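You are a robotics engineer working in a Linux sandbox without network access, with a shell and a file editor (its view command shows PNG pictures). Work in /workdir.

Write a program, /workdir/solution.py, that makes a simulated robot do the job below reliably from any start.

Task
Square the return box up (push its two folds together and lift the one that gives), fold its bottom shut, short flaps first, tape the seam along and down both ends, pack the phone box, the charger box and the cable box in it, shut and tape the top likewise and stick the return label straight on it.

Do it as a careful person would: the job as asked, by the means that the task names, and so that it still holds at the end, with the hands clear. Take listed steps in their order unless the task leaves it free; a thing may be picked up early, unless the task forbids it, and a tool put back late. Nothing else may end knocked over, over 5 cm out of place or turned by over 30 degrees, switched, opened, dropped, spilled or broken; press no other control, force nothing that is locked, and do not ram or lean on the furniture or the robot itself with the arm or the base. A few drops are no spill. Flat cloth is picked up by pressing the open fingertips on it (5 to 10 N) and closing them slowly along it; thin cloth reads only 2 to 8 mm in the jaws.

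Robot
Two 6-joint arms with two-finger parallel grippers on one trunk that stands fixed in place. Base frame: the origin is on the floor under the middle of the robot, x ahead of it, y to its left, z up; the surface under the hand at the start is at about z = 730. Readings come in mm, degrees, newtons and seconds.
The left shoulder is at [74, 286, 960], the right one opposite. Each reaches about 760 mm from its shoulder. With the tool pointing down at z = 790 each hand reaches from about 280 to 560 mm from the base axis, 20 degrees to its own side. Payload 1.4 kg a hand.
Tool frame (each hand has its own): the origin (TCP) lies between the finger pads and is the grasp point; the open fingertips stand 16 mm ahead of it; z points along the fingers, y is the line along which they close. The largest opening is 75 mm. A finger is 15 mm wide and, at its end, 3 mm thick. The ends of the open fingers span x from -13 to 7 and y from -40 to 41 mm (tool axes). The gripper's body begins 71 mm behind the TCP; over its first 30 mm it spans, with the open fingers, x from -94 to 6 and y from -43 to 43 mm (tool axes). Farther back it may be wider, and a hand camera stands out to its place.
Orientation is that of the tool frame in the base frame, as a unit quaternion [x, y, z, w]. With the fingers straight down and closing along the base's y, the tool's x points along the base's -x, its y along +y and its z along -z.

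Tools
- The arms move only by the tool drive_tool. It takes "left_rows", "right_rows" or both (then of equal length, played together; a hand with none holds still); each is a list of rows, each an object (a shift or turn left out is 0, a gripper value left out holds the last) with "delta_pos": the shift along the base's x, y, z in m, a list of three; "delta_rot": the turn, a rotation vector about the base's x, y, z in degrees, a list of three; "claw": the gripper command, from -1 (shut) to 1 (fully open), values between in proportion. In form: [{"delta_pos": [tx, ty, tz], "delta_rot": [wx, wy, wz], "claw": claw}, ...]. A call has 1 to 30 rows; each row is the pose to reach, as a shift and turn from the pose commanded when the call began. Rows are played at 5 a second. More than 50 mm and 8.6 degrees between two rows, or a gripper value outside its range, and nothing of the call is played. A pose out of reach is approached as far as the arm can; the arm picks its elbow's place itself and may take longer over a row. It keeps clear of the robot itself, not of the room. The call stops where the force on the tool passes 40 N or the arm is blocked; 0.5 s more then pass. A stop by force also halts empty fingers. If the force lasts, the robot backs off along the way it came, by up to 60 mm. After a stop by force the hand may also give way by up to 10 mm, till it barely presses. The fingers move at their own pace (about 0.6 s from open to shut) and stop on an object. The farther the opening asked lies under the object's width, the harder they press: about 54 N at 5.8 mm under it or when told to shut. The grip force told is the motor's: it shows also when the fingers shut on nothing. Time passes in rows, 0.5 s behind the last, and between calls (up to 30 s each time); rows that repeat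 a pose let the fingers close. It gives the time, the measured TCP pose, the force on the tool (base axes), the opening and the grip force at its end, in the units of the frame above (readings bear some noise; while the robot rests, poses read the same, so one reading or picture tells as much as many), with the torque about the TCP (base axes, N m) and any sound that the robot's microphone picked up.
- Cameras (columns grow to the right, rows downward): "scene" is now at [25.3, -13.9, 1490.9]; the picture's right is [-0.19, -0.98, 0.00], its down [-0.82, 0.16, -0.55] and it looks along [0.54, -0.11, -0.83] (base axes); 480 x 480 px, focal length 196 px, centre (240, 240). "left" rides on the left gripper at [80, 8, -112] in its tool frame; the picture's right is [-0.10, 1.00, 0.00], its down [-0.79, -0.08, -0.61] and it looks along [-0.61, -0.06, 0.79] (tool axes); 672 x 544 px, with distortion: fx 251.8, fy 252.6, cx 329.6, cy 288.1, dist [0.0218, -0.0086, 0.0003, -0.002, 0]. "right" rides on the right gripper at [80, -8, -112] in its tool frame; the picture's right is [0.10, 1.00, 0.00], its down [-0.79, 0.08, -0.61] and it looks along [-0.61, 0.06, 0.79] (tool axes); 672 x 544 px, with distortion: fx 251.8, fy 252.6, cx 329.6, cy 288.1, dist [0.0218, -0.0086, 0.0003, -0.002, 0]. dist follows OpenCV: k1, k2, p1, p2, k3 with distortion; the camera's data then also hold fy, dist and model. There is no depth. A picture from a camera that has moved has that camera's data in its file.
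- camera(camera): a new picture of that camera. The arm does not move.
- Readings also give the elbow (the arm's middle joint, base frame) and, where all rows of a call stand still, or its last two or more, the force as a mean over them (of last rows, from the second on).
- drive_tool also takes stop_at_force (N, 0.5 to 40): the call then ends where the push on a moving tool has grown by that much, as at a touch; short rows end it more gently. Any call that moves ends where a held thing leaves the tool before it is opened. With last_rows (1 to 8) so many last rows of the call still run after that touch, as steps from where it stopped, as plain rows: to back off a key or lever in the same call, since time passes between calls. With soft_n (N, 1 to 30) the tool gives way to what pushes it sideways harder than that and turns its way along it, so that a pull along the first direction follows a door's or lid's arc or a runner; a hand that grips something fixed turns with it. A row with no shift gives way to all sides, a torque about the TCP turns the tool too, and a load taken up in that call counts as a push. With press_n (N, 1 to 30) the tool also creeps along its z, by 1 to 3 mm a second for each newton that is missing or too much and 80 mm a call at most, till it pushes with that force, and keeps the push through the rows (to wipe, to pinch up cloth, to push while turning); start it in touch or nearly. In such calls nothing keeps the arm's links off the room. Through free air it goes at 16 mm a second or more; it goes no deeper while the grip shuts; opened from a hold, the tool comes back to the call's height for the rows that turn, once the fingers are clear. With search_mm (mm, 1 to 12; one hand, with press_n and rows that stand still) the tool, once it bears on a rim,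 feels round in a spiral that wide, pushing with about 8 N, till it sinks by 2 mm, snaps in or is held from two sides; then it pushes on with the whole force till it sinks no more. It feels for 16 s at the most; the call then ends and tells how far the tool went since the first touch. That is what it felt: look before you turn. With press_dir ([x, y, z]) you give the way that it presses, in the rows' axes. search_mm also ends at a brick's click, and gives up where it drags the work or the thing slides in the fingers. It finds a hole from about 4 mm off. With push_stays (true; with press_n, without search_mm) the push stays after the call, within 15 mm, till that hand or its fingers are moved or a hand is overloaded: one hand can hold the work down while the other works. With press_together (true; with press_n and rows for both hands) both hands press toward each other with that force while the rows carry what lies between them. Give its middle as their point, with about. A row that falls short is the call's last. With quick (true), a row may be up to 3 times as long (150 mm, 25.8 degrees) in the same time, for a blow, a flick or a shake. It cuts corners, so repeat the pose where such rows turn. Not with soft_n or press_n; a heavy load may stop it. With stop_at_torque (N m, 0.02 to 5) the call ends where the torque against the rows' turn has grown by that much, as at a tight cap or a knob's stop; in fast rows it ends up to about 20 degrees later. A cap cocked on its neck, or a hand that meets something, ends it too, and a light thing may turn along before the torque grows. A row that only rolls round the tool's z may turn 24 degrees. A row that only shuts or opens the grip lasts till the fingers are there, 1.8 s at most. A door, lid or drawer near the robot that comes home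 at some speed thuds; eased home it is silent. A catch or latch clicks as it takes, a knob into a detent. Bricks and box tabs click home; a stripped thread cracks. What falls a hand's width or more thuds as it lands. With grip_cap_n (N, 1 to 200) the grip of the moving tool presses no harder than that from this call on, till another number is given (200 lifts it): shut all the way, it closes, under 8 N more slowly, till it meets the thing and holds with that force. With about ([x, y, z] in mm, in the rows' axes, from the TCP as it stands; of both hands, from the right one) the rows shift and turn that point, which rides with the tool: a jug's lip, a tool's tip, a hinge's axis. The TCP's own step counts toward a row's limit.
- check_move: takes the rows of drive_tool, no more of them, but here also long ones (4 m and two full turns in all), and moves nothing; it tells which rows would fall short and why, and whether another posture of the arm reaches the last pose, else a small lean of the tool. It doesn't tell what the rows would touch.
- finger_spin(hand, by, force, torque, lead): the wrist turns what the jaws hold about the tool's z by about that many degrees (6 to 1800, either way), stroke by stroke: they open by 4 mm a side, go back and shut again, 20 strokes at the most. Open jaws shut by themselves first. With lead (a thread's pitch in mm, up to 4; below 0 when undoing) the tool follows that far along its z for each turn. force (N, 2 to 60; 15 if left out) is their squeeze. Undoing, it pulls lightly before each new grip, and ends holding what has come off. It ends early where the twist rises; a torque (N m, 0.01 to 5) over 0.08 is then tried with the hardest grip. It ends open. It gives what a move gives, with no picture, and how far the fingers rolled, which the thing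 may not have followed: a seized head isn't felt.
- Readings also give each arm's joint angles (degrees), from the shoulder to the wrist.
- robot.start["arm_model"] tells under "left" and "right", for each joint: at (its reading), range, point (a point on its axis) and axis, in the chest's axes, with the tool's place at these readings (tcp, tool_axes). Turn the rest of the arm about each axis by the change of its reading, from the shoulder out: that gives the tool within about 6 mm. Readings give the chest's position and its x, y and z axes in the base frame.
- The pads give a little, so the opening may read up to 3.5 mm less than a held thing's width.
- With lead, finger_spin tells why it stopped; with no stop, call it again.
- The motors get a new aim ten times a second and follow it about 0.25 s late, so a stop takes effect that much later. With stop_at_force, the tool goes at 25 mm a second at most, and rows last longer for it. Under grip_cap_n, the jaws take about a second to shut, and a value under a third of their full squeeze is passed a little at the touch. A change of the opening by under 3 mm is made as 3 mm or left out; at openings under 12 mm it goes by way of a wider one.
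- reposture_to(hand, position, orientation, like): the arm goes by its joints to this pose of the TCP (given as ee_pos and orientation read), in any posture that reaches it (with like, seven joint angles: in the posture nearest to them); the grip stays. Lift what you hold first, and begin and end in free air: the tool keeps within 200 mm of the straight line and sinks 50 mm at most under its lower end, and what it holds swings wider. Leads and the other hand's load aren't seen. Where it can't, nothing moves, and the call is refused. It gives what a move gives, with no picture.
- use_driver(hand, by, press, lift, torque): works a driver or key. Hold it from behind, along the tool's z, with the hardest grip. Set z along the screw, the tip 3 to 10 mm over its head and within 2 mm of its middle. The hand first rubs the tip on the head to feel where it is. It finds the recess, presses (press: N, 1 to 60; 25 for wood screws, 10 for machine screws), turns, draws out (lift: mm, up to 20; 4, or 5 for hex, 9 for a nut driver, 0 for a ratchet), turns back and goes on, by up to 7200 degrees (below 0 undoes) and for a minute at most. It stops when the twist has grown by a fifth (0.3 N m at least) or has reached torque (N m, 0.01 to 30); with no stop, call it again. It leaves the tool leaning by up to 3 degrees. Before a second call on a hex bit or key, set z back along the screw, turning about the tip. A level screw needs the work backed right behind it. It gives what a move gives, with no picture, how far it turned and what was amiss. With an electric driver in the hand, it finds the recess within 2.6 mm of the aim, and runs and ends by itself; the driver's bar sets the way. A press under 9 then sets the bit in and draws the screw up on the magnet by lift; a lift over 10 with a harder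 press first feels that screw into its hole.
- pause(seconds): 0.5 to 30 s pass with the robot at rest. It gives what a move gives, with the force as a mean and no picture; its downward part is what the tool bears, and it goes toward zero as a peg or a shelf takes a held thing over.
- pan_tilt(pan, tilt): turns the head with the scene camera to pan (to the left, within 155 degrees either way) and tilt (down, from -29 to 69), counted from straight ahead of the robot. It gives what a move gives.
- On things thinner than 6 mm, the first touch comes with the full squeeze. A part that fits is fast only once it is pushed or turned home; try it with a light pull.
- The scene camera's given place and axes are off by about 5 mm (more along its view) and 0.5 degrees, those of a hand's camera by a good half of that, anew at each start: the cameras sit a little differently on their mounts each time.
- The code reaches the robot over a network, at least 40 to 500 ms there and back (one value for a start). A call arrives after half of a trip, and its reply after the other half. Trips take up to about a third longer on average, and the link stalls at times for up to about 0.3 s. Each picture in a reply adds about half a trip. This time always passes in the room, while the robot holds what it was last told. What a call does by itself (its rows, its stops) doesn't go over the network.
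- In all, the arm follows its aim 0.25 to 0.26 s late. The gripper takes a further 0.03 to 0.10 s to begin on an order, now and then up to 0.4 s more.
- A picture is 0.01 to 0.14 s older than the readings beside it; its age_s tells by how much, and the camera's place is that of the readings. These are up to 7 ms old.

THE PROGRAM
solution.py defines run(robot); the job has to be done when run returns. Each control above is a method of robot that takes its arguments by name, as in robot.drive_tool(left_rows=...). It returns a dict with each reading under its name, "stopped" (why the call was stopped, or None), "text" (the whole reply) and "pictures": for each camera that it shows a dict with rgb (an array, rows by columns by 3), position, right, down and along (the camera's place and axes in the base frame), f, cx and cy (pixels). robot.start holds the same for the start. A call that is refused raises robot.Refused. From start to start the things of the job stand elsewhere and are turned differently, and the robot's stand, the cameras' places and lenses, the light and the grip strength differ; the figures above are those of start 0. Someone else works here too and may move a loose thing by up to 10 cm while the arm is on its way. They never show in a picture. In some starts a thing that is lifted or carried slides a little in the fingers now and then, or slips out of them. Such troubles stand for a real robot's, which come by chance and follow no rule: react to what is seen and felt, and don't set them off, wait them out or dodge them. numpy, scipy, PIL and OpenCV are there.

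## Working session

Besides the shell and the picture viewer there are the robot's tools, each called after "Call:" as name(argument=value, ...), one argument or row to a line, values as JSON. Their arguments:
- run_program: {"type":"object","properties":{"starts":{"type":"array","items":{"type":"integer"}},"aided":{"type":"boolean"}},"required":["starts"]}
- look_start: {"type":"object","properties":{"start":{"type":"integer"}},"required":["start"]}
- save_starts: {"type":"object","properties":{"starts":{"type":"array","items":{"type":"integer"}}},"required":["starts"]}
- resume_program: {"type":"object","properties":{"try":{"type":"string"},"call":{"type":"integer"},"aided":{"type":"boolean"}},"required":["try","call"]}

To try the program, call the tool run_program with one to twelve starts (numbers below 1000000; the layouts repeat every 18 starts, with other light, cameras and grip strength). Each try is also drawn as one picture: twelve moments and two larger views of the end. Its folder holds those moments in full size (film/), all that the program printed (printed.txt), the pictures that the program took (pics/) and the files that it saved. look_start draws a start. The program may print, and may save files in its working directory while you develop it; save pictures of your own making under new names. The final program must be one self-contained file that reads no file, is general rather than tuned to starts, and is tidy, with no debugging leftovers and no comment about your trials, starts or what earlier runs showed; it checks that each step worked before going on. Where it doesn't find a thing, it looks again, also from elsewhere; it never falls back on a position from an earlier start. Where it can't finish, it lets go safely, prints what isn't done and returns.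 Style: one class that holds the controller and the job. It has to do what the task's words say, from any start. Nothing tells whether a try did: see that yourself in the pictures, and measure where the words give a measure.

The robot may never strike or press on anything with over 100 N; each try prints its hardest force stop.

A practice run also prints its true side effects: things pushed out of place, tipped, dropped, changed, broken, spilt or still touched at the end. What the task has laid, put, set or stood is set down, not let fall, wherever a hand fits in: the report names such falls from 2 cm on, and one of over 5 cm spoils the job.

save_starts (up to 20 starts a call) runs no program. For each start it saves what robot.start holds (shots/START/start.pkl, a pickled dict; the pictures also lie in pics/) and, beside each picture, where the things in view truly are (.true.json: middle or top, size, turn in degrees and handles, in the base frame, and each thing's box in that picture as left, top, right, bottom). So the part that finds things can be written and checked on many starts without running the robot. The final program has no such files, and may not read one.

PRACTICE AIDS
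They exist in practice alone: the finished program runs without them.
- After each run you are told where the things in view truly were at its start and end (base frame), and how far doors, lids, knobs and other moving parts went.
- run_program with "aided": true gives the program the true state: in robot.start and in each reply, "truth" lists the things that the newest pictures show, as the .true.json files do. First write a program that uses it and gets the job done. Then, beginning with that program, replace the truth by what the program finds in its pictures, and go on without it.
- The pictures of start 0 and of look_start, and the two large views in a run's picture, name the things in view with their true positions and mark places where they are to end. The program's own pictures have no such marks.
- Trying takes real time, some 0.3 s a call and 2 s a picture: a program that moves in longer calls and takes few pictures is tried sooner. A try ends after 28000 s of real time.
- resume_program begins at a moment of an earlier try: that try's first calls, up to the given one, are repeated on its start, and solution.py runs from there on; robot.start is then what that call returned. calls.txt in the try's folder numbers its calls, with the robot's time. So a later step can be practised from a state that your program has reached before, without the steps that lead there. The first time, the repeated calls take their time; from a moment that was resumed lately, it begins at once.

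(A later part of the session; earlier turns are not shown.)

```bash
cd /workdir; cat src/d_see.py
```

```text
    # ------------------------------------------------------------ where things are
    def box_pose(self, state):
        """Middle and axes of the box; a lying one has its z toward the robot."""
        x, y, yaw, skew = state[:4]
        u, w = heading(yaw), heading(yaw + 90)
        if self.stance == "lying":
            return np.array([x, y, TABLE + 4 + 70 * sin(skew)]), np.column_stack([u, Z, -w])
        return np.array([x, y, TABLE + (48 if self.bottom_shut else 116)]), np.column_stack([u, w, Z])

    def parts(self, name, whole=False, state=None):
        """The thing as blocks. Its state is x, y and yaw; the box adds its skew and the angles of its four upper flaps."""
        state = self.things[name] if state is None else state
        if name == "box":
            return placed(box_parts(state[3], state[4:], 90 * self.bottom_shut), *self.box_pose(state))
        for hand, held in self.held.items():
            if held and held.name == name:
                return placed(placed(shape(name, whole), *self.in_hand(hand, state)), *tool_pose(hand, self.joints(hand)))
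        return placed(shape(name, whole), np.array([*state[:2], TABLE]), turned(state[2] * Z))

    def in_hand(self, hand, state=None):
        """Origin and axes of the held thing in those of the tool. Its state is how it has shifted and turned in the fingers."""
        held = self.held[hand]
        state = self.things[held.name] if state is None else state
        turn = turned(state[3:])
        return turn @ held.origin + state[:3], turn @ held.axes

    def picture(self, camera):
        """A new view, with the arms blanked out of it."""
        if not self.at_rest:
            self.now, self.at_rest = self.robot.pause(seconds=0.6), True
        shot = self.robot.camera(camera=camera)["pictures"][camera]
        left, _, right = np.linalg.svd(np.column_stack([shot["right"], shot["down"], shot["along"]]))
        rgb = cv2.GaussianBlur(np.asarray(shot["rgb"], np.float32), (0, 0), 0.7)
        view = SimpleNamespace(camera=camera, position=np.array(shot["position"], float), axes=left @ right, nudge=np.zeros(6), rgb=rgb,
                               focal=np.array([shot["f"], shot.get("fy", shot["f"])]), centre=np.array([shot["cx"], shot["cy"]]),
                               dist=shot.get("dist", np.zeros(5)))
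        if camera in HANDS:
            position, axes = tool_pose(camera, self.read_joints(camera))
            view.position, view.axes = (view.position - position) @ axes, axes.T @ view.axes
            view.joints = self.joints(camera) - self.offsets[camera]
        red, green, blue = np.log(rgb + 3).transpose(2, 0, 1)
        view.tones = np.dstack([red - green, blue - green, green])
        eye, hidden = self.eye(view), np.zeros(green.shape, np.uint8)
        for hand in HANDS:
            balls = arm_balls(hand, self.joints(hand), hand_balls(self.width(hand)))
            depths = (balls[:, :3] - eye[0]) @ eye[1][:, 2]
            for pixel, depth, radius in zip(project(view, eye, balls[:, :3]), depths, balls[:, 3] + (8 if hand == camera else 16)):
                if depth > radius + 15:
                    cv2.circle(hidden, pixel.astype(int), int(shot["f"] * radius / depth), 1, -1)
        view.tones[hidden > 0] = np.nan
        return view

    def eye(self, view):
        """The camera's place and axes, as far as they are known."""
        error = self.mounts[view.camera] + view.nudge
        position, axes = view.position + view.axes @ error[:3], view.axes @ turned(error[3:])
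        if view.camera not in HANDS:
            return position, axes
        tcp, tool = tool_pose(view.camera, view.joints + self.offsets[view.camera])
        return tcp + tool @ position, tool @ axes

    def marks(self, name, view, spacing):
        others = [part for other in self.things if other not in (name, "sticker") for part in self.parts(other, whole=True)]
        return outline(self.parts(name), others, self.eye(view)[0], spacing / view.focal[0])

    def find(self, name, view, but=()):
        """Search the whole table for a thing that lies on it; its best place, and how well that fits."""
        flat = self.parts(name, state=np.r_[0, 0, 0, 2, np.zeros(4)])
        height = max(centre[2] for centre, _, _ in flat)
        flat = [(centre * [1, 1, 0], axes, half + 30 * np.abs(axes[2])) for centre, axes, half in flat]
        grid = GRID + height * Z
        tones = self.against_table(view, grid)
        free = self.covered(view, grid, [self.table]) & ~self.covered(view, grid, self.obstacles(but=[name, *but]))
        tone = np.nan_to_num(np.clip(tones @ COLOURS[name], -0.5 * (name == "label"), 1)) * free
        tone = cv2.morphologyEx(tone, cv2.MORPH_CLOSE, np.ones((5, 5) if name == "phone" else (3, 3)))
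        size = 4 * int(max(np.linalg.norm(centre) + half[:2].max() for centre, _, half in flat) / 4) + 60
        patch = np.stack(np.meshgrid(*[np.arange(-size, size + 1, 4.0)] * 2, 0, 0, indexing="ij"), -1)[:, :, 0]
        best = -np.inf, None
        for yaw in np.arange(-180, 180 if name == "gun" else 0, 7.5):
            away = gap(patch, placed(flat, TCP, turned(yaw * Z)))
            inside, ring = away < 0, (away > 10) & (away < 30)
            fit = cv2.filter2D(tone, -1, inside / inside.sum() - ring / ring.sum())
            if fit.max() > best[0]:
                best = fit.max(), np.array([*grid[np.unravel_index(fit.argmax(), fit.shape)][:2], yaw])
        return best[::-1]

    def covered(self, view, grid, blocks):
        """Where on the grid the view shows one of the blocks."""
        eye, mask = self.eye(view), np.zeros(view.tones.shape[:2], np.float32)
        for centre, axes, half in blocks:
            corners = project(view, eye, centre + (np.array(list(itertools.product((-1, 1), repeat=3))) * (half + 3)) @ axes.T)
            cv2.fillConvexPoly(mask, cv2.convexHull(np.round(corners).astype(np.int32)), 1)
        return sample(mask, project(view, eye, grid)) > 0.5

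    def against_table(self, view, points):
        """The view's tones at the points, less that of the bare table."""
        middle = np.array(list(itertools.product(range(250, 680, 15), range(-500, 200, 15), [TABLE])))
        table, tones = (sample(view.tones, project(view, self.eye(view), where)) for where in (middle, points))
        return tones - np.nanmedian(table, axis=0)

    def map_table(self, view):
        """Take the table's rim from a view of it."""
        tones = np.nan_to_num(self.against_table(view, GRID + TABLE * Z), nan=9)
        bare = (np.abs(tones[..., 0] - tones[..., 1]) < 0.07) & (np.abs(tones[..., 2]) < 0.35)
        _, labels, stats, _ = cv2.connectedComponentsWithStats(cv2.morphologyEx(bare.astype(np.uint8), cv2.MORPH_OPEN, np.ones((5, 5))))
        points = GRID[labels == 1 + stats[1:, cv2.CC_STAT_AREA].argmax()]
        centre, size, yaw = cv2.minAreaRect(points[:, :2].astype(np.float32))
        self.table = block((*centre, TABLE), (size[0] - 24, size[1] - 24, 0), turned(yaw * Z))

    def seek(self, name, views, reach, swing):
        """Move a thing to where, within reach and swing of its place, its outline fits the views best."""
        state, step = self.things[name], max(reach / 8, 3.0)
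        shifts = np.array(list(itertools.product(*[np.arange(-reach, reach + 1, step)] * 2, [0])))
        turns, middle = np.linspace(-swing, swing, 2 * int(swing / 5) + 3), np.array([*state[:2], 0])
        score = np.zeros((len(turns), len(shifts))) - 0.5 * np.linalg.norm(shifts, axis=1) / reach - 0.5 * np.abs(turns[:, None]) / swing
        for view in views:
            marks, eye = self.marks(name, view, 5 if view.camera == "scene" else 20), self.eye(view)
            pairs = (marks.points + np.array([-1, 1])[:, None, None] * (step + 2) * marks.out)[:, marks.outer] - middle
            for row, turn in zip(score, turns):
                inner, outer = project(view, eye, (pairs @ turned(turn * Z).T + middle)[:, None] + shifts[:, None])
                row += np.nan_to_num(contrast(view, name, inner, outer), nan=0.25).sum(1)
        turn, shift = np.unravel_index(score.argmax(), score.shape)
        state[:3] += *shifts[shift, :2], turns[turn]
        return score.max()

    def align(self, view, names):
        """Turn the view's camera till the things' outlines fit it."""
        for span, step in ((7, 1.4), (1.4, 0.7)):
            (position, axes), nods = self.eye(view), np.arange(-span, span + 0.1, step)
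            turns = np.array(list(itertools.product(nods, nods, np.linspace(-0.7, 0.7, 5) * span)))
            score = -0.1 * np.linalg.norm(turns, axis=1)
            for name in names:
                marks = self.marks(name, view, 12)
                wide = np.radians(step) * np.linalg.norm(marks.points - position, axis=1, keepdims=True) * marks.out
                inner, outer = (project(view, (position, axes @ turned(turns)), marks.points + side * wide) for side in (-1, 1))
                score += np.nan_to_num(contrast(view, name, inner, outer), nan=0.25).sum(1)
            view.nudge[3:] += turns[score.argmax()]

    def mount_from_fingers(self, views):
        """What is known of a hand camera's mount, as mean and spread, from where it sees the open fingertips."""
        view, equations = views[0], []
        backdrop = np.sort([view.rgb[..., 1] for view in views], axis=0)[-2:].mean(0)
        for side in (-1, 1):
            tip = np.array([6.2, 38.5 * side, 15.5])
            guess = project(view, (view.position, view.axes), tip)
            patch = cv2.resize(cv2.getRectSubPix(backdrop, (35, 35), guess.tolist()), None, fx=4, fy=4, interpolation=cv2.INTER_CUBIC)
            rows, columns = np.nonzero(patch <= np.percentile(patch, (3, 60)).mean())
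            apex = guess + (np.array([columns[rows < rows.min() + 5].mean(), rows.min()]) - 69.5) / 4
            across = np.c_[np.eye(2), (view.centre - apex) / view.focal]
            equations += list(np.c_[across, across @ ((tip - view.position) @ view.axes)])
        equations = np.array(equations)
        shift, miss = np.linalg.lstsq(equations[:, :3], equations[:, 3], rcond=None)[:2]
        if miss.sum() > 1.5 or np.abs(shift).max() > 15:
            return np.zeros(6), np.array([2.5, 2.5, 5, 0.25, 0.25, 0.25])
        return np.r_[shift, 0, 0, 0], np.array([0.7, 0.7, 1.2, 0.25, 0.25, 0.25])

    def fit(self, views, spreads, reaches, calibrate=None):
        """Adjust the things, within the spreads given for their states, till their outlines lie on the views' edges.

        With calibrate (mean and spread of each camera's mount), the arms' offsets and the cameras' mounts are adjusted too.
        Gives, for each thing and view, the number of outline points that lie on an edge and the number in sight.
        """
        unknown = {name: (self.things[name], self.things[name].copy(), np.array(spread, float)) for name, spread in spreads.items()}
        for index, view in enumerate(views):
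            sway = [0.5, 0.5, 0.5, 0.05, 0.05, 0.05] if view.camera == "scene" else [1.2, 1.2, 1.2 if len(views) > 1 else 5, 0.25, 0.25, 0.25]
            unknown[index] = view.nudge, np.zeros(6), np.array(sway)
            if calibrate:
                unknown["mount", view.camera] = self.mounts[view.camera], *calibrate[view.camera]
            if calibrate and view.camera in HANDS:
                unknown["offset", view.camera] = self.offsets[view.camera], np.zeros(6), np.array([0.8, 0.9, 1.5, 2.5, 1.3, 2.1])
        ends = np.cumsum([len(value) for value, _, _ in unknown.values()])
        slots = {key: slice(end - len(unknown[key][0]), end) for key, end in zip(unknown, ends)}

        def varied(key, function):
            value, results = unknown[key][0], []
            for i in range(len(value)):
                value[i] += 0.01
                results.append(function())
                value[i] -= 0.01
            return results

        for reach in reaches:
            rows, misses, weights, tally = [], [], [], {name: np.zeros((len(views), 2)) for name in spreads}
            shapes = {name: (self.parts(name), varied(name, lambda: self.parts(name))) for name in spreads}
            for index, view in enumerate(views):
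                eye, span = self.eye(view), max(1.5, reach / 2) if view.camera == "scene" else reach
                eyes = {key: varied(key, lambda: self.eye(view)) for key in (index, ("mount", view.camera), ("offset", view.camera)) if key in unknown}
                for name, (parts, others) in shapes.items():
                    marks = self.marks(name, view, 3 if view.camera == "scene" else 6)
                    pixels = project(view, eye, marks.points)
                    normals = project(view, eye, marks.points + marks.out) - pixels
                    tangents = project(view, eye, marks.points + np.cross(marks.out, marks.points - eye[0]) / 300) - pixels
                    tangents /= np.linalg.norm(tangents, axis=1, keepdims=True) + 1e-9
                    normals -= tangents * (normals * tangents).sum(1, keepdims=True)
                    normals /= np.linalg.norm(normals, axis=1, keepdims=True) + 1e-9
                    miss, clear = find_edges(view, name, pixels, normals, marks.outer, span)
                    tally[name][index] = ((clear > 0.3) & (np.abs(miss) < 1.5) & marks.outer).sum(), (~np.isnan(clear) & marks.outer).sum()
                    row = np.zeros((len(pixels), ends[-1]))
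                    changed = {key: [project(view, other, marks.points) for other in eyes[key]] for key in eyes}
                    changed[name] = [project(view, eye, points_of(marks, other)) for other in others]
                    for key, results in changed.items():
                        row[:, slots[key]] = ((np.array(results) - pixels) * normals).sum(-1).T / 0.01
                    use = clear > 0.1
                    rows, misses, weights = rows + [row[use]], misses + [np.c_[miss, np.full(len(miss), span)][use]], weights + [clear[use]]
            rows, (misses, spans), weights = np.vstack(rows), np.vstack(misses).T, np.concatenate(weights)
            off, spread = (np.concatenate([part(*entry) for entry in unknown.values()]) for part in (lambda v, m, s: v - m, lambda v, m, s: s))
            change, loose = np.zeros(ends[-1]), np.zeros(ends[-1])
            for index in range(len(views)):
                loose[slots[index]] = 0.1
            for scale in (2, 1, 0.5, 0.3, 0.3):
                trust = 0.3 * weights / (1 + ((misses - rows @ change) / (scale * spans)) ** 2) ** 2
                firm = 1 / (spread ** 2 + loose * (off + change) ** 2 + 1e-8)
                change = np.linalg.solve(rows.T @ (rows * trust[:, None]) + np.diag(firm), rows.T @ (trust * misses) - firm * off)
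            for key, (value, _, _) in unknown.items():
                value += change[slots[key]]
        return tally

    def discover(self, name, view):
        """Look for a thing all over the table in one view; tell whether it was found."""
        state, fit = self.find(name, view)
        if fit > 0.45:
            self.things[name] = np.r_[state, 2, 0, 0, 0, 0] if name == "box" else state
            self.seek(name, [view], 12, 90 if name == "charger" else 12)
        return fit > 0.45

    def find_leaflet(self, view):
        trials = []
        for place in itertools.product((600, 800), (-400, -200, 0, 200)):
            self.things["leaflet"] = np.array([*place, -90.0])
            self.seek("leaflet", [view], 110, 15)
            trials.append((self.seek("leaflet", [view], 30, 6), self.things["leaflet"]))
        self.things["leaflet"] = max(trials, key=lambda trial: trial[0])[1]

    def face_carton(self, views):
        """Turn the flat carton's yaw, if need be, so that the slots between its upper flaps lie left of its middle."""
        state = self.things["box"]
        local = np.array(list(itertools.product((-25, 25), np.arange(-12, 13), np.r_[-108:-55:4, 56:109:4])))
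        points = np.c_[local[:, 0] + local[:, 1], local[:, 2], np.full(len(local), 9)] @ turned(state[2] * Z).T + [*state[:2], TABLE]
        light = np.ma.masked_invalid([sample(view.tones, project(view, self.eye(view), points))[:, 2] for view in views])
        lines = light.reshape(len(views), 2, 25, -1).mean(-1)
        if (lines.mean(-1) - lines.min(-1)).sum(0).argmax():
            state[2] = wrap(state[2] + 180)

    def calibrate(self, views):
        """Fit the arms' offsets, the cameras' mounts and the things' places to views from many postures."""
        mounts = {hand: self.mount_from_fingers([view for view in views if view.camera == hand]) for hand in HANDS}
        mounts["scene"] = np.zeros(6), np.array([2, 2, 4, 0.2, 0.2, 0.2])
        spreads = {name: np.pad([15, 15, 6], (0, len(state) - 3)) for name, state in self.things.items()}
        self.fit(views[:1], spreads, (6, 4, 3))
        for reaches in ((12, 8, 5, 3), (5, 3, 2, 2)):
            for view in views[1:]:
                view.nudge[:] = 0
                self.align(view, [name for name in self.things if name not in ("gun", "leaflet")])
            tally = self.fit(views, spreads, reaches, mounts)
        return tally

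    def survey(self):
        """Find everything, and learn from the same pictures where the hands and cameras truly are."""
        self.rebase()
        self.things.clear()
        self.park()
        self.now = self.robot.pan_tilt(pan=-12, tilt=58)
        views = [self.picture("scene")]
        self.map_table(views[0])
        self.find_leaflet(views[0])
        missing = [name for name in ("box", "gun", "label", "charger", "cable", "phone") if not self.discover(name, views[0])]
        for hand in HANDS:
            for q in SURVEY:
                self.assume(hand, q)
                views.append(self.picture(hand))
            self.park(hand)
        self.calibrate(views)
        for name in missing:
            if not any(self.discover(name, view) and self.measure(name, views, 20, 12) > FITS for view in views):
                raise RuntimeError(f"the {name} is nowhere to be seen")
        self.face_carton(views)
        self.surveyed = True

    def measure(self, name, views, reach, swing):
        """Fit a thing to the views from within reach and swing of its place; give the share of its outline that they bear out."""
        spread, spans = [12, 12, 8], (8, 5, 3, 2)
        if name in self.carried():
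            spread, spans = np.array([5, 1, 4, 1, 3, 1]) * reach / 24, (reach / 2, reach / 3, reach / 5, *spans)
        elif name == "box":
            stiff = self.sealed or self.things[name][3] < 10
            spread += [0 if stiff or self.bottom_shut else 8] + [0 if stiff else 10] * 4
        for view in views:
            view.nudge[:] = 0
        while reach > 15 and name not in self.carried():
            self.seek(name, views, reach, swing)
            reach, swing = reach / 5, swing / 5
        on_edge, in_sight = self.fit(views, {name: spread}, spans)[name].sum(0)
        self.share = on_edge / max(in_sight, 20), in_sight
        return on_edge / max(in_sight, 20)

    def look(self, name, cameras=CAMERAS):
        """Find a thing again, where it should be or farther off; give how far that is from where it should be."""
        expected, views = self.things[name].copy(), [self.picture(camera) for camera in cameras]
        for reach, swing in ((24, 12), (130, 90)):
            if self.measure(name, views, reach, swing) > FITS:
                return np.linalg.norm(self.things[name][:3] - expected[:3])
            self.things[name] = expected.copy()
        raise RuntimeError(f"the {name} is not where it should be")
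```

```bash
cd /workdir; cat src/e_hand.py src/g_job.py src/z_run.py
```

```text
    # ------------------------------------------------------------ moving things about
    def take(self, name, choose):
        """Grip a thing with the hand and the grasp, in the thing's own axes, that choose() gives; give these two."""
        for _ in range(3):
            hand, grasp = choose()
            self.travel(hand, above(on(self.things[name], grasp), HOVER))
            if self.look(name, [hand]) < 15:
                break
        else:
            raise RuntimeError(f"the {name} does not stay in its place")
        spot = on(self.things[name], grasp)
        self.go(step=20, **{hand: [above(spot, 35), spot]})
        width, force, weight, centre = GRIPS[name]
        if abs(self.grip(hand, 0, force) - width) > 4:
            raise RuntimeError(f"the fingers missed the {name}")
        position, axes = pose_of(grasp)
        origin = -(position + self.miss(hand)[2] * Z) @ axes
        balls = balls_of(placed(shape(name, whole=True), origin, axes.T))
        self.held[hand] = SimpleNamespace(name=name, origin=origin, axes=axes.T, weight=weight, centre=origin + centre @ axes,
                                          balls=balls, opening=grasp.opening, source=self.things[name])
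        self.homes.setdefault(name, self.things[name])
        self.things[name] = np.zeros(6)
        return hand, grasp

    def holding(self, hand, state, height=TABLE):
        """The spot at which the held thing has this state."""
        origin, axes = self.in_hand(hand)
        return on(state, Spot(TCP, axes.T, origin), height)

    def lower(self, hand, state, height=TABLE, opening=None):
        """From above its place, set the held thing down and let go of it."""
        held, spot = self.held[hand], self.holding(hand, state, height)
        self.go(step=25, **{hand: above(spot, 20)})
        self.go(step=8, **{hand: above(spot, 2)})
        self.held[hand], self.things[held.name] = None, np.array(state[:3], float)
        self.go(rows=3, **{hand: spot})
        self.grip(hand, opening or held.opening)

    def carry(self, hand, state, rise):
        """Lift the held thing, bring it to another place on the table and leave it there."""
        self.shift(hand, rise * Z, step=15, rows=3)
        self.travel(hand, above(self.holding(hand, state), rise))
        self.lower(hand, state)
        self.shift(hand, HOVER * Z)

    def can_take(self, hand, name, grasp, state=None, more=()):
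        spot = on(self.things[name] if state is None else state, grasp)
        return self.can_reach(hand, [spot, above(spot, HOVER)], [*self.obstacles(but=[name]), *more])

    def room_round(self, name, states):
        """The least gap between a thing, at any of these states, and the others."""
        return gap(np.array([balls_of(self.parts(name, True, state)) for state in states]), self.obstacles(but=[name])).min()

    def slide(self, name, goal, top, slack):
        """Slide a thing under pressing fingertips to within the slack (mm, degrees) of a goal (x, y, yaw)."""
        for _ in range(8):
            if near(self.things[name], goal, slack):
                return
            touches, way = self.plan_slide(name, goal, top, turn=slack[1] < 180)

            def tips(state, rise=0, push=TCP):
                return {hand: touch._replace(point=on(state, touch).point + rise * Z, push=push) for hand, touch in touches.items()}

            self.park(*(hand for hand in HANDS if hand not in touches))
            for hand, spot in tips(way[0], 60).items():
                self.travel(hand, spot)
            if self.look(name, ["scene", *touches]) > 15:
                continue
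            way += np.linspace(1, 0, len(way))[:, None] * (self.things[name][:3] - way[0])
            self.go(step=20, **tips(way[0], 4))
            self.go(rows=4, **tips(way[0], 0, -4.5 * Z))
            paths = {hand: [tips(state)[hand] for state in way] for hand in touches}
            self.go(step=14, **{hand: [b._replace(push=2.2 * unit(b.point - a.point) - 4.5 * Z) for a, b in zip(path, path[1:])] for hand, path in paths.items()})
            for _ in range(3):
                short = {hand: (path[-1].point - self.where(hand)) * [1, 1, 0] for hand, path in paths.items()}
                self.note("slid", *short.values())
                if np.abs([*short.values()]).max() > 3:
                    self.go(rows=3, **{hand: moved(self.aim[hand], short[hand]) for hand in touches})
            self.things[name][:3] = way[-1]
            self.go(rows=3, **tips(way[-1], 2))
            self.go(**tips(way[-1], 60))
            self.look(name, ["scene", *touches])
        raise RuntimeError(f"the {name} does not slide to its place")

    def plan_slide(self, name, goal, top, turn):
        """Fingertips on the thing (two turn it, one only draws it along) and a free way toward the goal."""
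        state, blocks = self.things[name], self.obstacles(but=[name])
        start, goal = state[:3], np.array([*goal[:2], state[2] + np.clip(wrap(goal[2] - state[2]), -50, 50)])
        across = (95 if top < 20 else 60) * heading(90 - (start[2] + goal[2]) / 2)
        plans = [({"left": across, "right": -across}, goal, 17)] * turn
        plans += [({hand: TCP}, np.r_[goal[:2], start[2]], count) for count in (17, 9) for hand in HANDS[::-1]]

        def room(way):
            return min(20, self.room_round(name, [np.r_[step, state[3:]] for step in way]))

        for points, end, count in plans:
            way = max(((np.linspace(start, end, 17) + np.outer(sin(np.linspace(0, 180, 17)), [*bulge, 0]))[:count]
                       for bulge in sorted(itertools.product(range(-90, 91, 30), repeat=2), key=np.linalg.norm)), key=lambda way: room(way[2:]))
            touches = {}
            for (hand, point), lean in itertools.product(points.items(), (22, 15, -10, 0, 8)):
                touch = Spot(point + top * Z, np.eye(3), opening=0)
                out = heading(bearing(on(way[count // 2], touch).point - [60, 300 * SIDE[hand], 0]))
                touch = touch._replace(axes=frame(sin(lean) * out - cos(lean) * Z, -out))
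                if self.can_reach(hand, [touch._replace(point=on(step, touch).point + rise * Z) for step in way[::4] for rise in (0, 60)], blocks):
                    touches[hand] = touch
            arms = [[arm_balls(hand, joints_for(hand, *pose_of(touch._replace(point=on(step, touch).point))), hand_balls(0)) for hand, touch in touches.items()]
                    for step in way[::4]]
            crowded = len(touches) == 2 and min(apart(*pair) for pair in arms) < self.elbow_room + 12
            if len(touches) == len(points) and not crowded and room(way[2:]) > min(15, room([start])):
                return touches, way
        raise RuntimeError(f"no hand can slide the {name}")

    # ------------------------------------------------------------ making room
    def packing_grasp(self, name, state=None):
        """The left hand's grasp with which an item fits into the box, if the hand can take it so."""
        pitch, off = PACKING[name][:2]
        grasps = [item_grasp(name, flip, pitch, 0, off) for flip in (0, 180)]
        open_box = block((*FILLING[:2], TABLE + 80), (226, 176, 160), turned(FILLING[2] * Z))
        return next((grasp for grasp in grasps if self.can_take("left", name, grasp, state, [open_box] * (state is not None))), None)

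    def lies_aside(self, name, state):
        return (balls_of(self.parts(name, True, state))[:, 1].min() > ASIDE and gap(np.array([[*state[:2], TABLE, 0]]), [self.table]) < 1
                and self.packing_grasp(name, state))

    def plan_aside(self, name):
        """A grasp of the left hand and a place for the item beside the work, or None."""
        options = sorted(itertools.product((0, 180), range(-55, 56, 5), (0, -8, 8, -16, 16), (0, -12, 12, -24, 24)),
                         key=lambda option: np.abs(option) @ [0, 1, 5, 0.7])
        _, width, height = ITEMS[name]
        grasps = (item_grasp(name, *option) for option in options)
        grasps = (grasp for grasp in grasps if grasp.point[2] + abs(grasp.axes[2, 1]) * width / 2 < height - 11)
        places = sorted(itertools.product(range(330, 561, 15), range(ASIDE + 25, 420, 15), range(0, 360, 30)),
                        key=lambda place: np.hypot(place[0] - 330, 2 * (place[1] - ASIDE)))
        for grasp in itertools.islice((grasp for grasp in grasps if self.can_take("left", name, grasp)), 0, 200, 20):
            for place in map(np.array, places):
                if self.can_take("left", name, grasp, place) and self.room_round(name, [place]) > 32 and self.lies_aside(name, place):
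                    return grasp, place

    def set_aside(self, name):
        """Put an item where it is out of the way and can be packed from; tell whether the left hand could."""
        plan = self.plan_aside(name)

        def choose():
            nonlocal plan
            if not self.can_take("left", name, plan[0]):
                plan = self.plan_aside(name)
            if not plan:
                raise RuntimeError(f"the {name} is out of reach")
            return "left", plan[0]

        if plan:
            self.take(name, choose)
            self.carry("left", plan[1], 50)
            self.look(name, ["left"])
        return bool(plan)

    def bring_near(self, name):
        """Slide an item to where the left hand can take it."""
        state = self.things[name]
        shifts = sorted(itertools.product(range(-160, 161, 20), range(-160, 161, 20), [0]), key=np.linalg.norm)
        grasps = [item_grasp(name, flip, pitch, 0, 0) for flip in (0, 180) for pitch in (-15, 0, 15)]
        for goal in state + shifts:
            if self.room_round(name, [goal]) > 25 and any(self.can_take("left", name, grasp, goal) for grasp in grasps):
                self.slide(name, goal, ITEMS[name][2], (20, 180))
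                return self.park("right")
        raise RuntimeError(f"there is no room to bring the {name} to")

    def clear_table(self):
        """Put the items that are still to be packed aside."""
        for _ in range(8):
            strays = [name for name in ITEMS if name in self.things and not self.lies_aside(name, self.things[name])]
            if not strays:
                return
            if not any(self.set_aside(name) for name in strays):
                self.bring_near(strays[0])
        raise RuntimeError("the items are still in the way")

    def move_gun(self, goal, slack):
        """Move the tape gun to within the slack (mm, degrees) of a goal, in one go or more."""
        def choose():
            nonlocal end
            state = self.things["gun"]
            for part, (along, pitch, lean) in itertools.product((1, 0.85, 0.7, 0.5), options):
                grasp, end = gun_grasp(along, 180, pitch, lean), state + part * (goal - state)
                if self.can_take("right", "gun", grasp) and self.can_take("right", "gun", grasp, end):
                    return "right", grasp
            raise RuntimeError("the tape gun is out of reach")

        options = sorted(itertools.product(range(-48, -130, -12), range(0, -46, -5), (0, -6, 6, -12, 12)),
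                         key=lambda option: np.abs(option) @ [1, 0.4, 2])
        end = goal
        for _ in range(4):
            if near(self.things["gun"], goal, slack):
                return
            goal = np.r_[goal[:2], self.things["gun"][2] + wrap(goal[2] - self.things["gun"][2])]
            self.take("gun", choose)
            self.carry("right", end, 22)
            self.look("gun", ["right"])
        raise RuntimeError("the tape gun is not in its place")

    # ------------------------------------------------------------ the job
    def gun_is_back(self):
        return "gun" not in self.homes or "gun" not in self.carried() and near(self.things["gun"], self.homes["gun"], (25, 15))

    def put_gun_back(self):
        if self.sealed and self.room_round("gun", [self.homes["gun"]]) < 12:
            self.bring_box(TAPING)
        self.move_gun(self.homes["gun"], (20, 10))

    def undone(self):
        """What is left to do, in order, each with the step that does it."""
        if not self.surveyed:
            return [("find the things, fold, pack, tape and label the box", self.survey)]
        skew, *flaps = self.things["box"][3:]
        bottom, lying, folded = not self.bottom_shut, self.stance == "lying", min(flaps) > LEANING
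        steps = [(bottom and lying and skew < 65, "square the box up", self.square_up),
                 (bottom and lying, "stand the box bottom up", self.stand_up),
                 (bottom and not folded, "fold the bottom shut", self.crease),
                 (bottom and not self.sealed, "tape the bottom", self.seal),
                 (bottom, "turn the box over", self.lay_down),
                 (bottom or lying, "stand the box upright", self.stand_up),
                 *((name in self.things, f"pack the {name} box", functools.partial(self.pack, name)) for name in ITEMS),
                 (bottom or not folded, "fold the top shut", self.crease),
                 (bottom or not self.sealed, "tape the top", self.seal),
                 ("label" in self.things, "take the label", self.peel_label),
                 ("sticker" not in self.things, "lay the label on the box", self.lay_label),
                 (not self.labelled, "press the label on straight", self.press_label),
                 (not self.gun_is_back(), "put the tape gun back", self.put_gun_back)]
        return [(what, step) for due, what, step in steps if due]

    def attempt(self, *steps):
        """Do the steps; give what went wrong, if anything did."""
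        try:
            for step in steps:
                step()
        except (RuntimeError, ValueError, self.robot.Refused) as trouble:
            return trouble

    def work(self):
        """Do the job. Where a step goes wrong, get clear, look everything over and go on from what is seen."""
        tries, trouble = Counter(), None
        while self.undone() and tries[self.undone()[0][0]] < TRIES:
            what, step = self.undone()[0]
            tries[what] += 1
            trouble = self.attempt(step)
            if trouble:
                self.attempt(self.recover, self.review)
        if not self.gun_is_back() and self.attempt(self.put_gun_back):
            self.attempt(self.recover)
        for hand in HANDS:
            self.attempt(functools.partial(self.park, hand))
        if self.undone():
            print(f"Not done: {'; '.join(what for what, _ in self.undone())}.", f"Last trouble: {trouble}." * bool(trouble))
        else:
            print("The box is folded, packed, taped and labelled.")

    def recover(self):
        """Take the hands off the work, and put what they carry back where it came from."""
        self.rebase()
        for hand in HANDS:
            with contextlib.suppress(RuntimeError):
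                has_label = hand == "left" and self.swivel is not None
                if not self.held[hand] and not has_label and self.opening[hand] < self.width(hand) + 1:
                    self.grip(hand, min(OPEN, self.width(hand) + 22))
                rest = self.aim[hand]
                retreats = [above(rest, rise, back) for rise, back in ((50, 0),) * bool(self.held[hand]) + ((25, 55), (0, 55), (40, 0), (0, 25))]
                self.go(step=15, **{hand: next((spot for spot in retreats if joint_room(joints_for(hand, *pose_of(spot))) > 4), rest)})
        for hand in HANDS:
            with contextlib.suppress(RuntimeError):
                if self.held[hand]:
                    self.carry(hand, self.held[hand].source, 30)

    def review(self):
        """Look the table over for whatever may have moved."""
        if not self.surveyed:
            return
        self.park()
        view, lost = self.picture("scene"), {}
        for name in (*ITEMS, "gun"):
            if name in self.things and name not in self.carried():
                lost[name] = self.things[name].copy()
                if self.measure(name, [view], 10, 8) > FITS:
                    del lost[name]
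                else:
                    del self.things[name]
        for name, state in lost.items():
            if not self.discover(name, view):
                self.things[name] = state
        self.review_box()

    def review_box(self):
        """Find out how the box stands and how far it is folded."""
        self.watch()
        views, known, shut = [self.picture(camera) for camera in CAMERAS], self.things["box"], self.bottom_shut
        forms = [(self.stance, shut, known[3:])]
        if self.sealed:
            forms += [("lying", True, (90, 0, 0, 0, 0))] * (not shut)
        else:
            forms += [("lying", shut, (skew, 0, 0, 0, 0)) for skew in ((90,) if shut else (2, 25, 55, 85))]
            forms += [("standing", shut, (90 if shut or any(flaps) else 82, *flaps)) for flaps in FOLDS]
        fits = []
        for self.stance, self.bottom_shut, form in forms:
            self.things["box"] = np.r_[known[:3], form]
            fits.append((self.measure("box", views, 150, 60) + 0.03 * (not fits), self.stance, self.bottom_shut, self.things["box"]))
        self.note("review", *["%.2f %s %s;" % (fit[0], fit[1][0], ints(fit[3][3:])) for fit in sorted(fits, key=lambda fit: -fit[0])[:2]])
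        _, self.stance, self.bottom_shut, self.things["box"] = max([(FITS, forms[0][0], shut, known), *fits], key=lambda fit: fit[0])
        self.sealed &= self.stance == "standing"


def run(robot):
    Packer(robot).work()
```

```bash
cd /workdir; sed -n 1,240p src/f_box.py
```

```text
    # ------------------------------------------------------------ the box
    def expect(self, hand, limit, what):
        if np.linalg.norm(self.miss(hand)) > limit:
            raise RuntimeError(f"the {hand} hand lost {what}")

    def see_box(self):
        self.watch()
        self.look("box")

    def approach(self, **spots):
        """Bring the hands to spots by the box, and make sure that it was not moved meanwhile."""
        for hand, spot in spots.items():
            self.travel(hand, spot)
        known = self.things["box"].copy()
        for cameras in (["scene"], CAMERAS):
            with contextlib.suppress(RuntimeError):
                if self.look("box", cameras) < 18:
                    self.things["box"] = known
                    return
            self.things["box"] = known.copy()
        raise RuntimeError("the box has been moved")

    def bring_box(self, goal, slack=(25, 8)):
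        """Bring the box to within the slack (mm, degrees) of a goal, if it is not there."""
        if self.sealed or self.stance == "lying":
            return self.slide("box", goal, balls_of(self.parts("box"))[:, 2].max() + 2 - TABLE, (slack[0], 180))
        for _ in range(4):
            if near(self.things["box"], goal, slack):
                return
            self.draw_box(goal)
        raise RuntimeError("the box does not come to its place")

    def draw_box(self, goal):
        """Draw the open box toward the goal by one of its long flaps."""
        start = self.things["box"][:3].copy()
        from_above = Spot(np.array([-45, -77, 58.0]), frame(0.9 * X + 0.2 * Y - Z, -X), TCP, 45)
        grasps = [from_above] * int(self.flap("near") < LEANING) + [long_spot(1, self.flap("far")), long_spot(-1, self.flap("near"))]
        for part, grasp in itertools.product((1, 0.5), grasps):
            way = start + np.outer(np.linspace(0, part, 20), np.r_[goal[:2] - start[:2], wrap(goal[2] - start[2])])
            if self.can_reach("left", [self.rim(above(grasp, 0, back), state) for state in way[::19] for back in (0, 55)], self.obstacles(but=["box"])):
                break
        else:
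            raise RuntimeError("the box is out of reach")
        self.approach(left=self.rim(above(grasp, 10, 55)))
        self.pinch("left", self.rim(grasp))
        self.go(step=12, turn=3, left=[self.rim(grasp._replace(opening=0), state) for state in way[1:]])
        self.things["box"][:3] = way[-1]
        self.unpinch("left", 0, 55)
        self.see_box()

    def square_up(self):
        """Push the flat carton's two folds together and lift the right one over, till the carton stays open as a tube."""
        self.clear_table()
        self.slide("box", SQUARING, 11, (15, 6))
        self.move_gun(GUN_STAND, (25, 8))
        self.see_box()
        flat = self.things["box"].copy()
        stop = Spot(-169 * X + 2 * Z, frame(sin(56) * X - cos(56) * Z, -Y), opening=0)
        fork = Spot(174 * X + 2 * Z, turned(-10 * Z) @ frame(-sin(48) * X - cos(48) * Z, -Y), TIP - 3 * Y, 6)

        def fold(angle, push=TCP):
            return on(flat, fork._replace(point=25 * X + 4 * Z + 140 * (cos(angle) * X + sin(angle) * Z), at=TIP + 5 * Y, push=push))

        self.approach(left=on(flat, moved(stop, -16 * X + 45 * Z)), right=on(flat, moved(fork, 16 * X + 45 * Z)))
        self.go(step=15, left=on(flat, moved(stop, -12 * X + 3 * Z)), right=on(flat, moved(fork, 12 * X + 3 * Z)))
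        for away, inward, down in ((12, 0, 2), (12, 0, 2), (0, 1, 2.5), (0, 6, 3)):
            self.go(rows=4, left=on(flat, moved(stop, -away * X, push=inward * X - down * Z)),
                    right=on(flat, moved(fork, away * X, push=-inward * X - 1.5 * Z)))
            self.note("touch")
        for angle, force in ((12, 10), (15, 14), (30, 12), (50, 7), (70, 5), (90, 4), (108, 4)):
            chord = force * unit((190 + 140 * cos(angle)) * X + 140 * sin(angle) * Z)
            self.go(step=10, rows=3, left=on(flat, stop._replace(push=chord[0] * X - 2.5 * Z)), right=fold(angle, -chord))
            self.note("sq", angle)
            if angle >= 30:
                self.expect("right", 30, "the carton's fold")
        self.go(rows=4, left=on(flat, stop), right=fold(110, -8 * Z))
        self.go(left=[on(flat, moved(stop, -away * X + rise * Z)) for away, rise in ((25, 30), (90, 85), (160, 140))])
        for angle, force in ((125, 6), (144, 4), (144, 4), (125, 2), (105, 1), (95, 0)):
            self.go(step=10, rows=3, right=fold(angle, -force * Z))
        self.shift("right", 60 * heading(flat[2]) + 40 * Z, step=10)
        self.things["box"][:4] = *(flat[:2] - 95 * heading(flat[2])[:2]), flat[2], 85
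        self.see_box()

    def stand_up(self):
        """Pinch the lying box's upper near flap, hang the box from it and stand it with that end up."""
        place, goal, deep, swivel = (LYING, FILLING, 50, -22) if self.bottom_shut else (SQUARED, FOLDING, 116, 0)
        self.bring_box(place, (45, 180))
        state = self.things["box"].copy()
        hinge = 70 * cos(state[3]) * X - 46 * Y + (6 + 140 * sin(state[3])) * Z

        def tool(pitch):
            return frame(cos(pitch) * Y - sin(pitch) * Z, X) @ turned(swivel * Y)

        def arc(angle, pitch=80, rise=0):
            return on(goal, Spot(np.hypot(144, 104 + deep) * (sin(angle) * Y + cos(angle) * Z) - 72 * Y + rise * Z, tool(pitch), TCP, None, 0.6 * Z))

        axes, droop = tool(38), state[7]
        edge = hinge - 70 * (cos(droop) * Y + sin(droop) * Z) - 2 * Z
        bite = Spot(edge + 15 * axes[:, 2] + 13 * axes[:, 1] * np.sign(axes[2, 1]), axes, TCP, 66)
        self.approach(right=on(state, above(bite, 35, 55)))
        self.go(step=15, right=[on(state, above(bite, 0, back)) for back in (52, 0)])
        self.grip("right", 0, 40)
        self.note("at")
        lifted = Spot(hinge - 43 * Y + 60 * Z, axes, TCP, 0)
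        self.go(rows=8, right=on(state, lifted))
        self.note("bite")
        if not 1 < self.grip("right", 0, 40) < 8:
            raise RuntimeError("the fingers missed the flap")
        hung = Spot(lifted.point + 20 * Y + (25 if self.bottom_shut else 55) * Z, tool(48), TCP, None, 1.3 * Z)
        self.go(step=12, right=on(state, hung))
        self.go(step=15, turn=4, right=arc(6, 78, 15)._replace(push=1.3 * Z))
        self.go(step=10, right=[arc(angle) for angle in np.linspace(6, np.degrees(np.arctan2(144, 104 + deep)), 4)])
        self.go(rows=2, right=self.aim["right"]._replace(push=TCP))
        self.grip("right", 26)
        self.stance, self.things["box"] = "standing", np.r_[goal, state[3], 0, 0, 0, 0]
        self.go(right=on(goal, Spot(62 * Y + (149 + deep) * Z, tool(68), TCP)))
        self.see_box()

    def rim(self, spot, state=None):
        """A spot given from the middle of the standing box's rim, in the base frame. A skewed box is taken as squared up on its near wall."""
        if state is None:
            x, y, yaw, skew = self.things["box"][:4]
            state = np.array([x, y, yaw]) + 72 * (heading(yaw + 90) - heading(yaw + skew))
        return on(state, spot, TABLE + (90 if self.bottom_shut else 158))

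    def flap(self, name):
        return self.things["box"][4 + FLAPS.index(name)]

    def set_flaps(self, **angles):
        for name, angle in angles.items():
            self.things["box"][4 + FLAPS.index(name)] = angle

    def pinch(self, hand, spot):
        """Close the fingers on a flap."""
        self.go(step=20, **{hand: spot})
        if not 1 < self.grip(hand, 0) < 8:
            raise RuntimeError("the fingers missed the flap")

    def unpinch(self, hand, rise=25, back=60):
        self.go(rows=2, **{hand: self.aim[hand]._replace(push=TCP, opening=None)})
        self.grip(hand, 30)
        self.go(**{hand: above(self.aim[hand]._replace(opening=None), rise, back)})

    def press_short(self, side, upto, holder):
        """Push a short flap over with closed fingers, while the other hand steadies the box."""
        hand, angles = OTHER[holder], np.arange(0, upto + 1, 5)
        pushes = [short_spot(side, angle, force=np.interp(angle, (0, 25, 40, 65, 95), (0, 5, 6, 6, 4.3))) for angle in angles]
        brace = side * heading(self.things["box"][2])
        holds = [self.aim[holder]._replace(opening=0, push=np.interp(angle, (0, 20, 45, 75), (0, 3.4, 3, 0)) * brace) for angle in angles]
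        self.go(rows=2, **{hand: [self.rim(spot) for spot in pushes], holder: holds})
        self.note("short")
        self.expect(hand, 20, "the short flap")

    def crease_right(self):
        """Overbend the right flap, so that it stays leaning in."""
        steady = self.rim(Spot(np.array([-45, -72, 58.0]), frame(X - Z, -X), TCP, 45))
        self.approach(left=above(steady, 25, 60), right=self.rim(moved(short_spot(1, 0, 22, lean=0.45), 10 * X + 50 * Z)))
        self.pinch("left", steady)
        self.go(step=20, right=self.rim(short_spot(1, 0, 18)))
        self.press_short(1, 105, "left")
        self.go(right=[self.rim(short_spot(1, angle)) for angle in (100, 85, 70, 55)] + [self.rim(short_spot(1, 0, -20, 100, lean=0.35))])
        self.unpinch("left")
        self.things["box"][:4] = *self.rim(Spot(TCP, np.eye(3))).point[:2], self.things["box"][2], 90
        self.set_flaps(right=55)

    def fold_shorts(self):
        """Fold the left flap in, and hold both short flaps down under the right hand's open fingers."""
        steady = self.rim(Spot(np.array([45, -72, 58.0]), frame(0.3 * X - Z, -X), TCP, 45))
        self.approach(right=above(steady, 60), left=self.rim(above(short_spot(-1, 0, 25), 50)))
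        self.go(step=20, left=self.rim(short_spot(-1, 0, 25)))
        self.pinch("right", steady)
        self.press_short(-1, 100, "right")
        self.go(left=[self.rim(short_spot(-1, 100, rho=rho, force=245 / rho)) for rho in (50, 44, 38)])
        self.unpinch("right", 55, 0)
        astride = [moved(short_spot(1, angle, force=np.interp(angle, (50, 100), (0, 3.4)), lean=0.45), 77 * Y - 38 * X, opening=OPEN)
                   for angle in range(30, 101, 5)]
        self.go(right=[self.rim(spot) for spot in (above(astride[0], 55), *astride)])
        hold = Spot(30 * Y - 2 * Z, astride[0].axes, push=-6.9 * Z)
        self.go(step=15, left=moved(self.aim["left"], 70 * Z - 60 * heading(self.things["box"][2]), push=TCP), right=self.rim(hold))
        self.note("held")
        self.expect("right", 20, "the short flaps")
        self.set_flaps(left=100, right=100)

    def fold_long(self, side, goal):
        """Pinch a long flap (-1 near, 1 far) at its left end, overbend it, and draw the box by it to the goal."""
        name = "near" if side < 0 else "far"
        ready = self.rim(above(long_spot(side, self.flap(name)), 0, 55))
        self.travel("left", ready) if side < 0 else self.approach(left=ready)
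        self.pinch("left", self.rim(long_spot(side, self.flap(name))))
        self.go(left=[self.rim(long_spot(side, angle)._replace(opening=0, push=-3 * Z)) for angle in np.linspace(self.flap(name), 76, 17)[1:]])
        self.set_flaps(**{name: 76})
        self.note("long")
        if side < 0:
            self.shift("right", 100 * Z, step=25)
            self.watch("right")
        else:
            self.go(rows=15, left=self.aim["left"])
        leaning = [long_spot(side, angle)._replace(opening=0) for angle in np.linspace(76, 42, 6)[1:]]
        self.go(left=[self.rim(spot) for spot in leaning])
        self.go(step=10, turn=3, left=self.rim(leaning[-1], goal))
        self.things["box"][:3] = goal
        self.set_flaps(left=86, right=86, **{name: 42})
        self.unpinch("left", 0, 55)

    def crease(self):
        """Fold the upper flaps in, the short ones first, so far that they stay leaning in."""
        if self.flap("near") < LEANING:
            self.bring_box(FOLDING)
            if self.flap("right") < 30:
                self.crease_right()
                self.see_box()
            if self.flap("right") < 30:
                raise RuntimeError("the right flap springs back")
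            self.fold_shorts()
            self.fold_long(-1, FOLDING)
            self.see_box()
        if self.flap("far") < LEANING < self.flap("near"):
            self.bring_box(FOLDING, (40, 12))
            self.fold_long(1, TAPING)
            self.see_box()
        if min(self.things["box"][4:]) < LEANING:
            raise RuntimeError("a flap springs back")

    # ------------------------------------------------------------ the tape
    def roller(self, along, rise, tilt, onward=0, down=0):
        """The gun's roller so far along the seam from right to left and so high over the top, pushing on and down."""
        origin, axes = self.in_hand("right")
        gun = frame(-Y, sin(tilt) * X - cos(tilt) * Z)
        return self.rim(Spot(self.trim - along * X + (6 + rise) * Z, gun @ axes.T, origin + axes @ ROLLER, None, -onward * X - down * Z))

    def roll(self, *pose, feel=TCP, step=10, **options):
        """Lead the roller on and steer it over the seam. Along feel it bears on the box, which tells where that face is."""
        self.go(step=step, right=self.roller(*pose), **options)
        miss = self.miss("right") @ turned(self.things["box"][2] * Z)
        self.note("roll", pose, self.trim.round())
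        self.trim += np.clip(miss * feel - 0.6 * (miss + self.trim) * Y, -10, 10)

    def hold_longs(self):
        """Press both long flaps shut under the left hand's two fingertips."""
```

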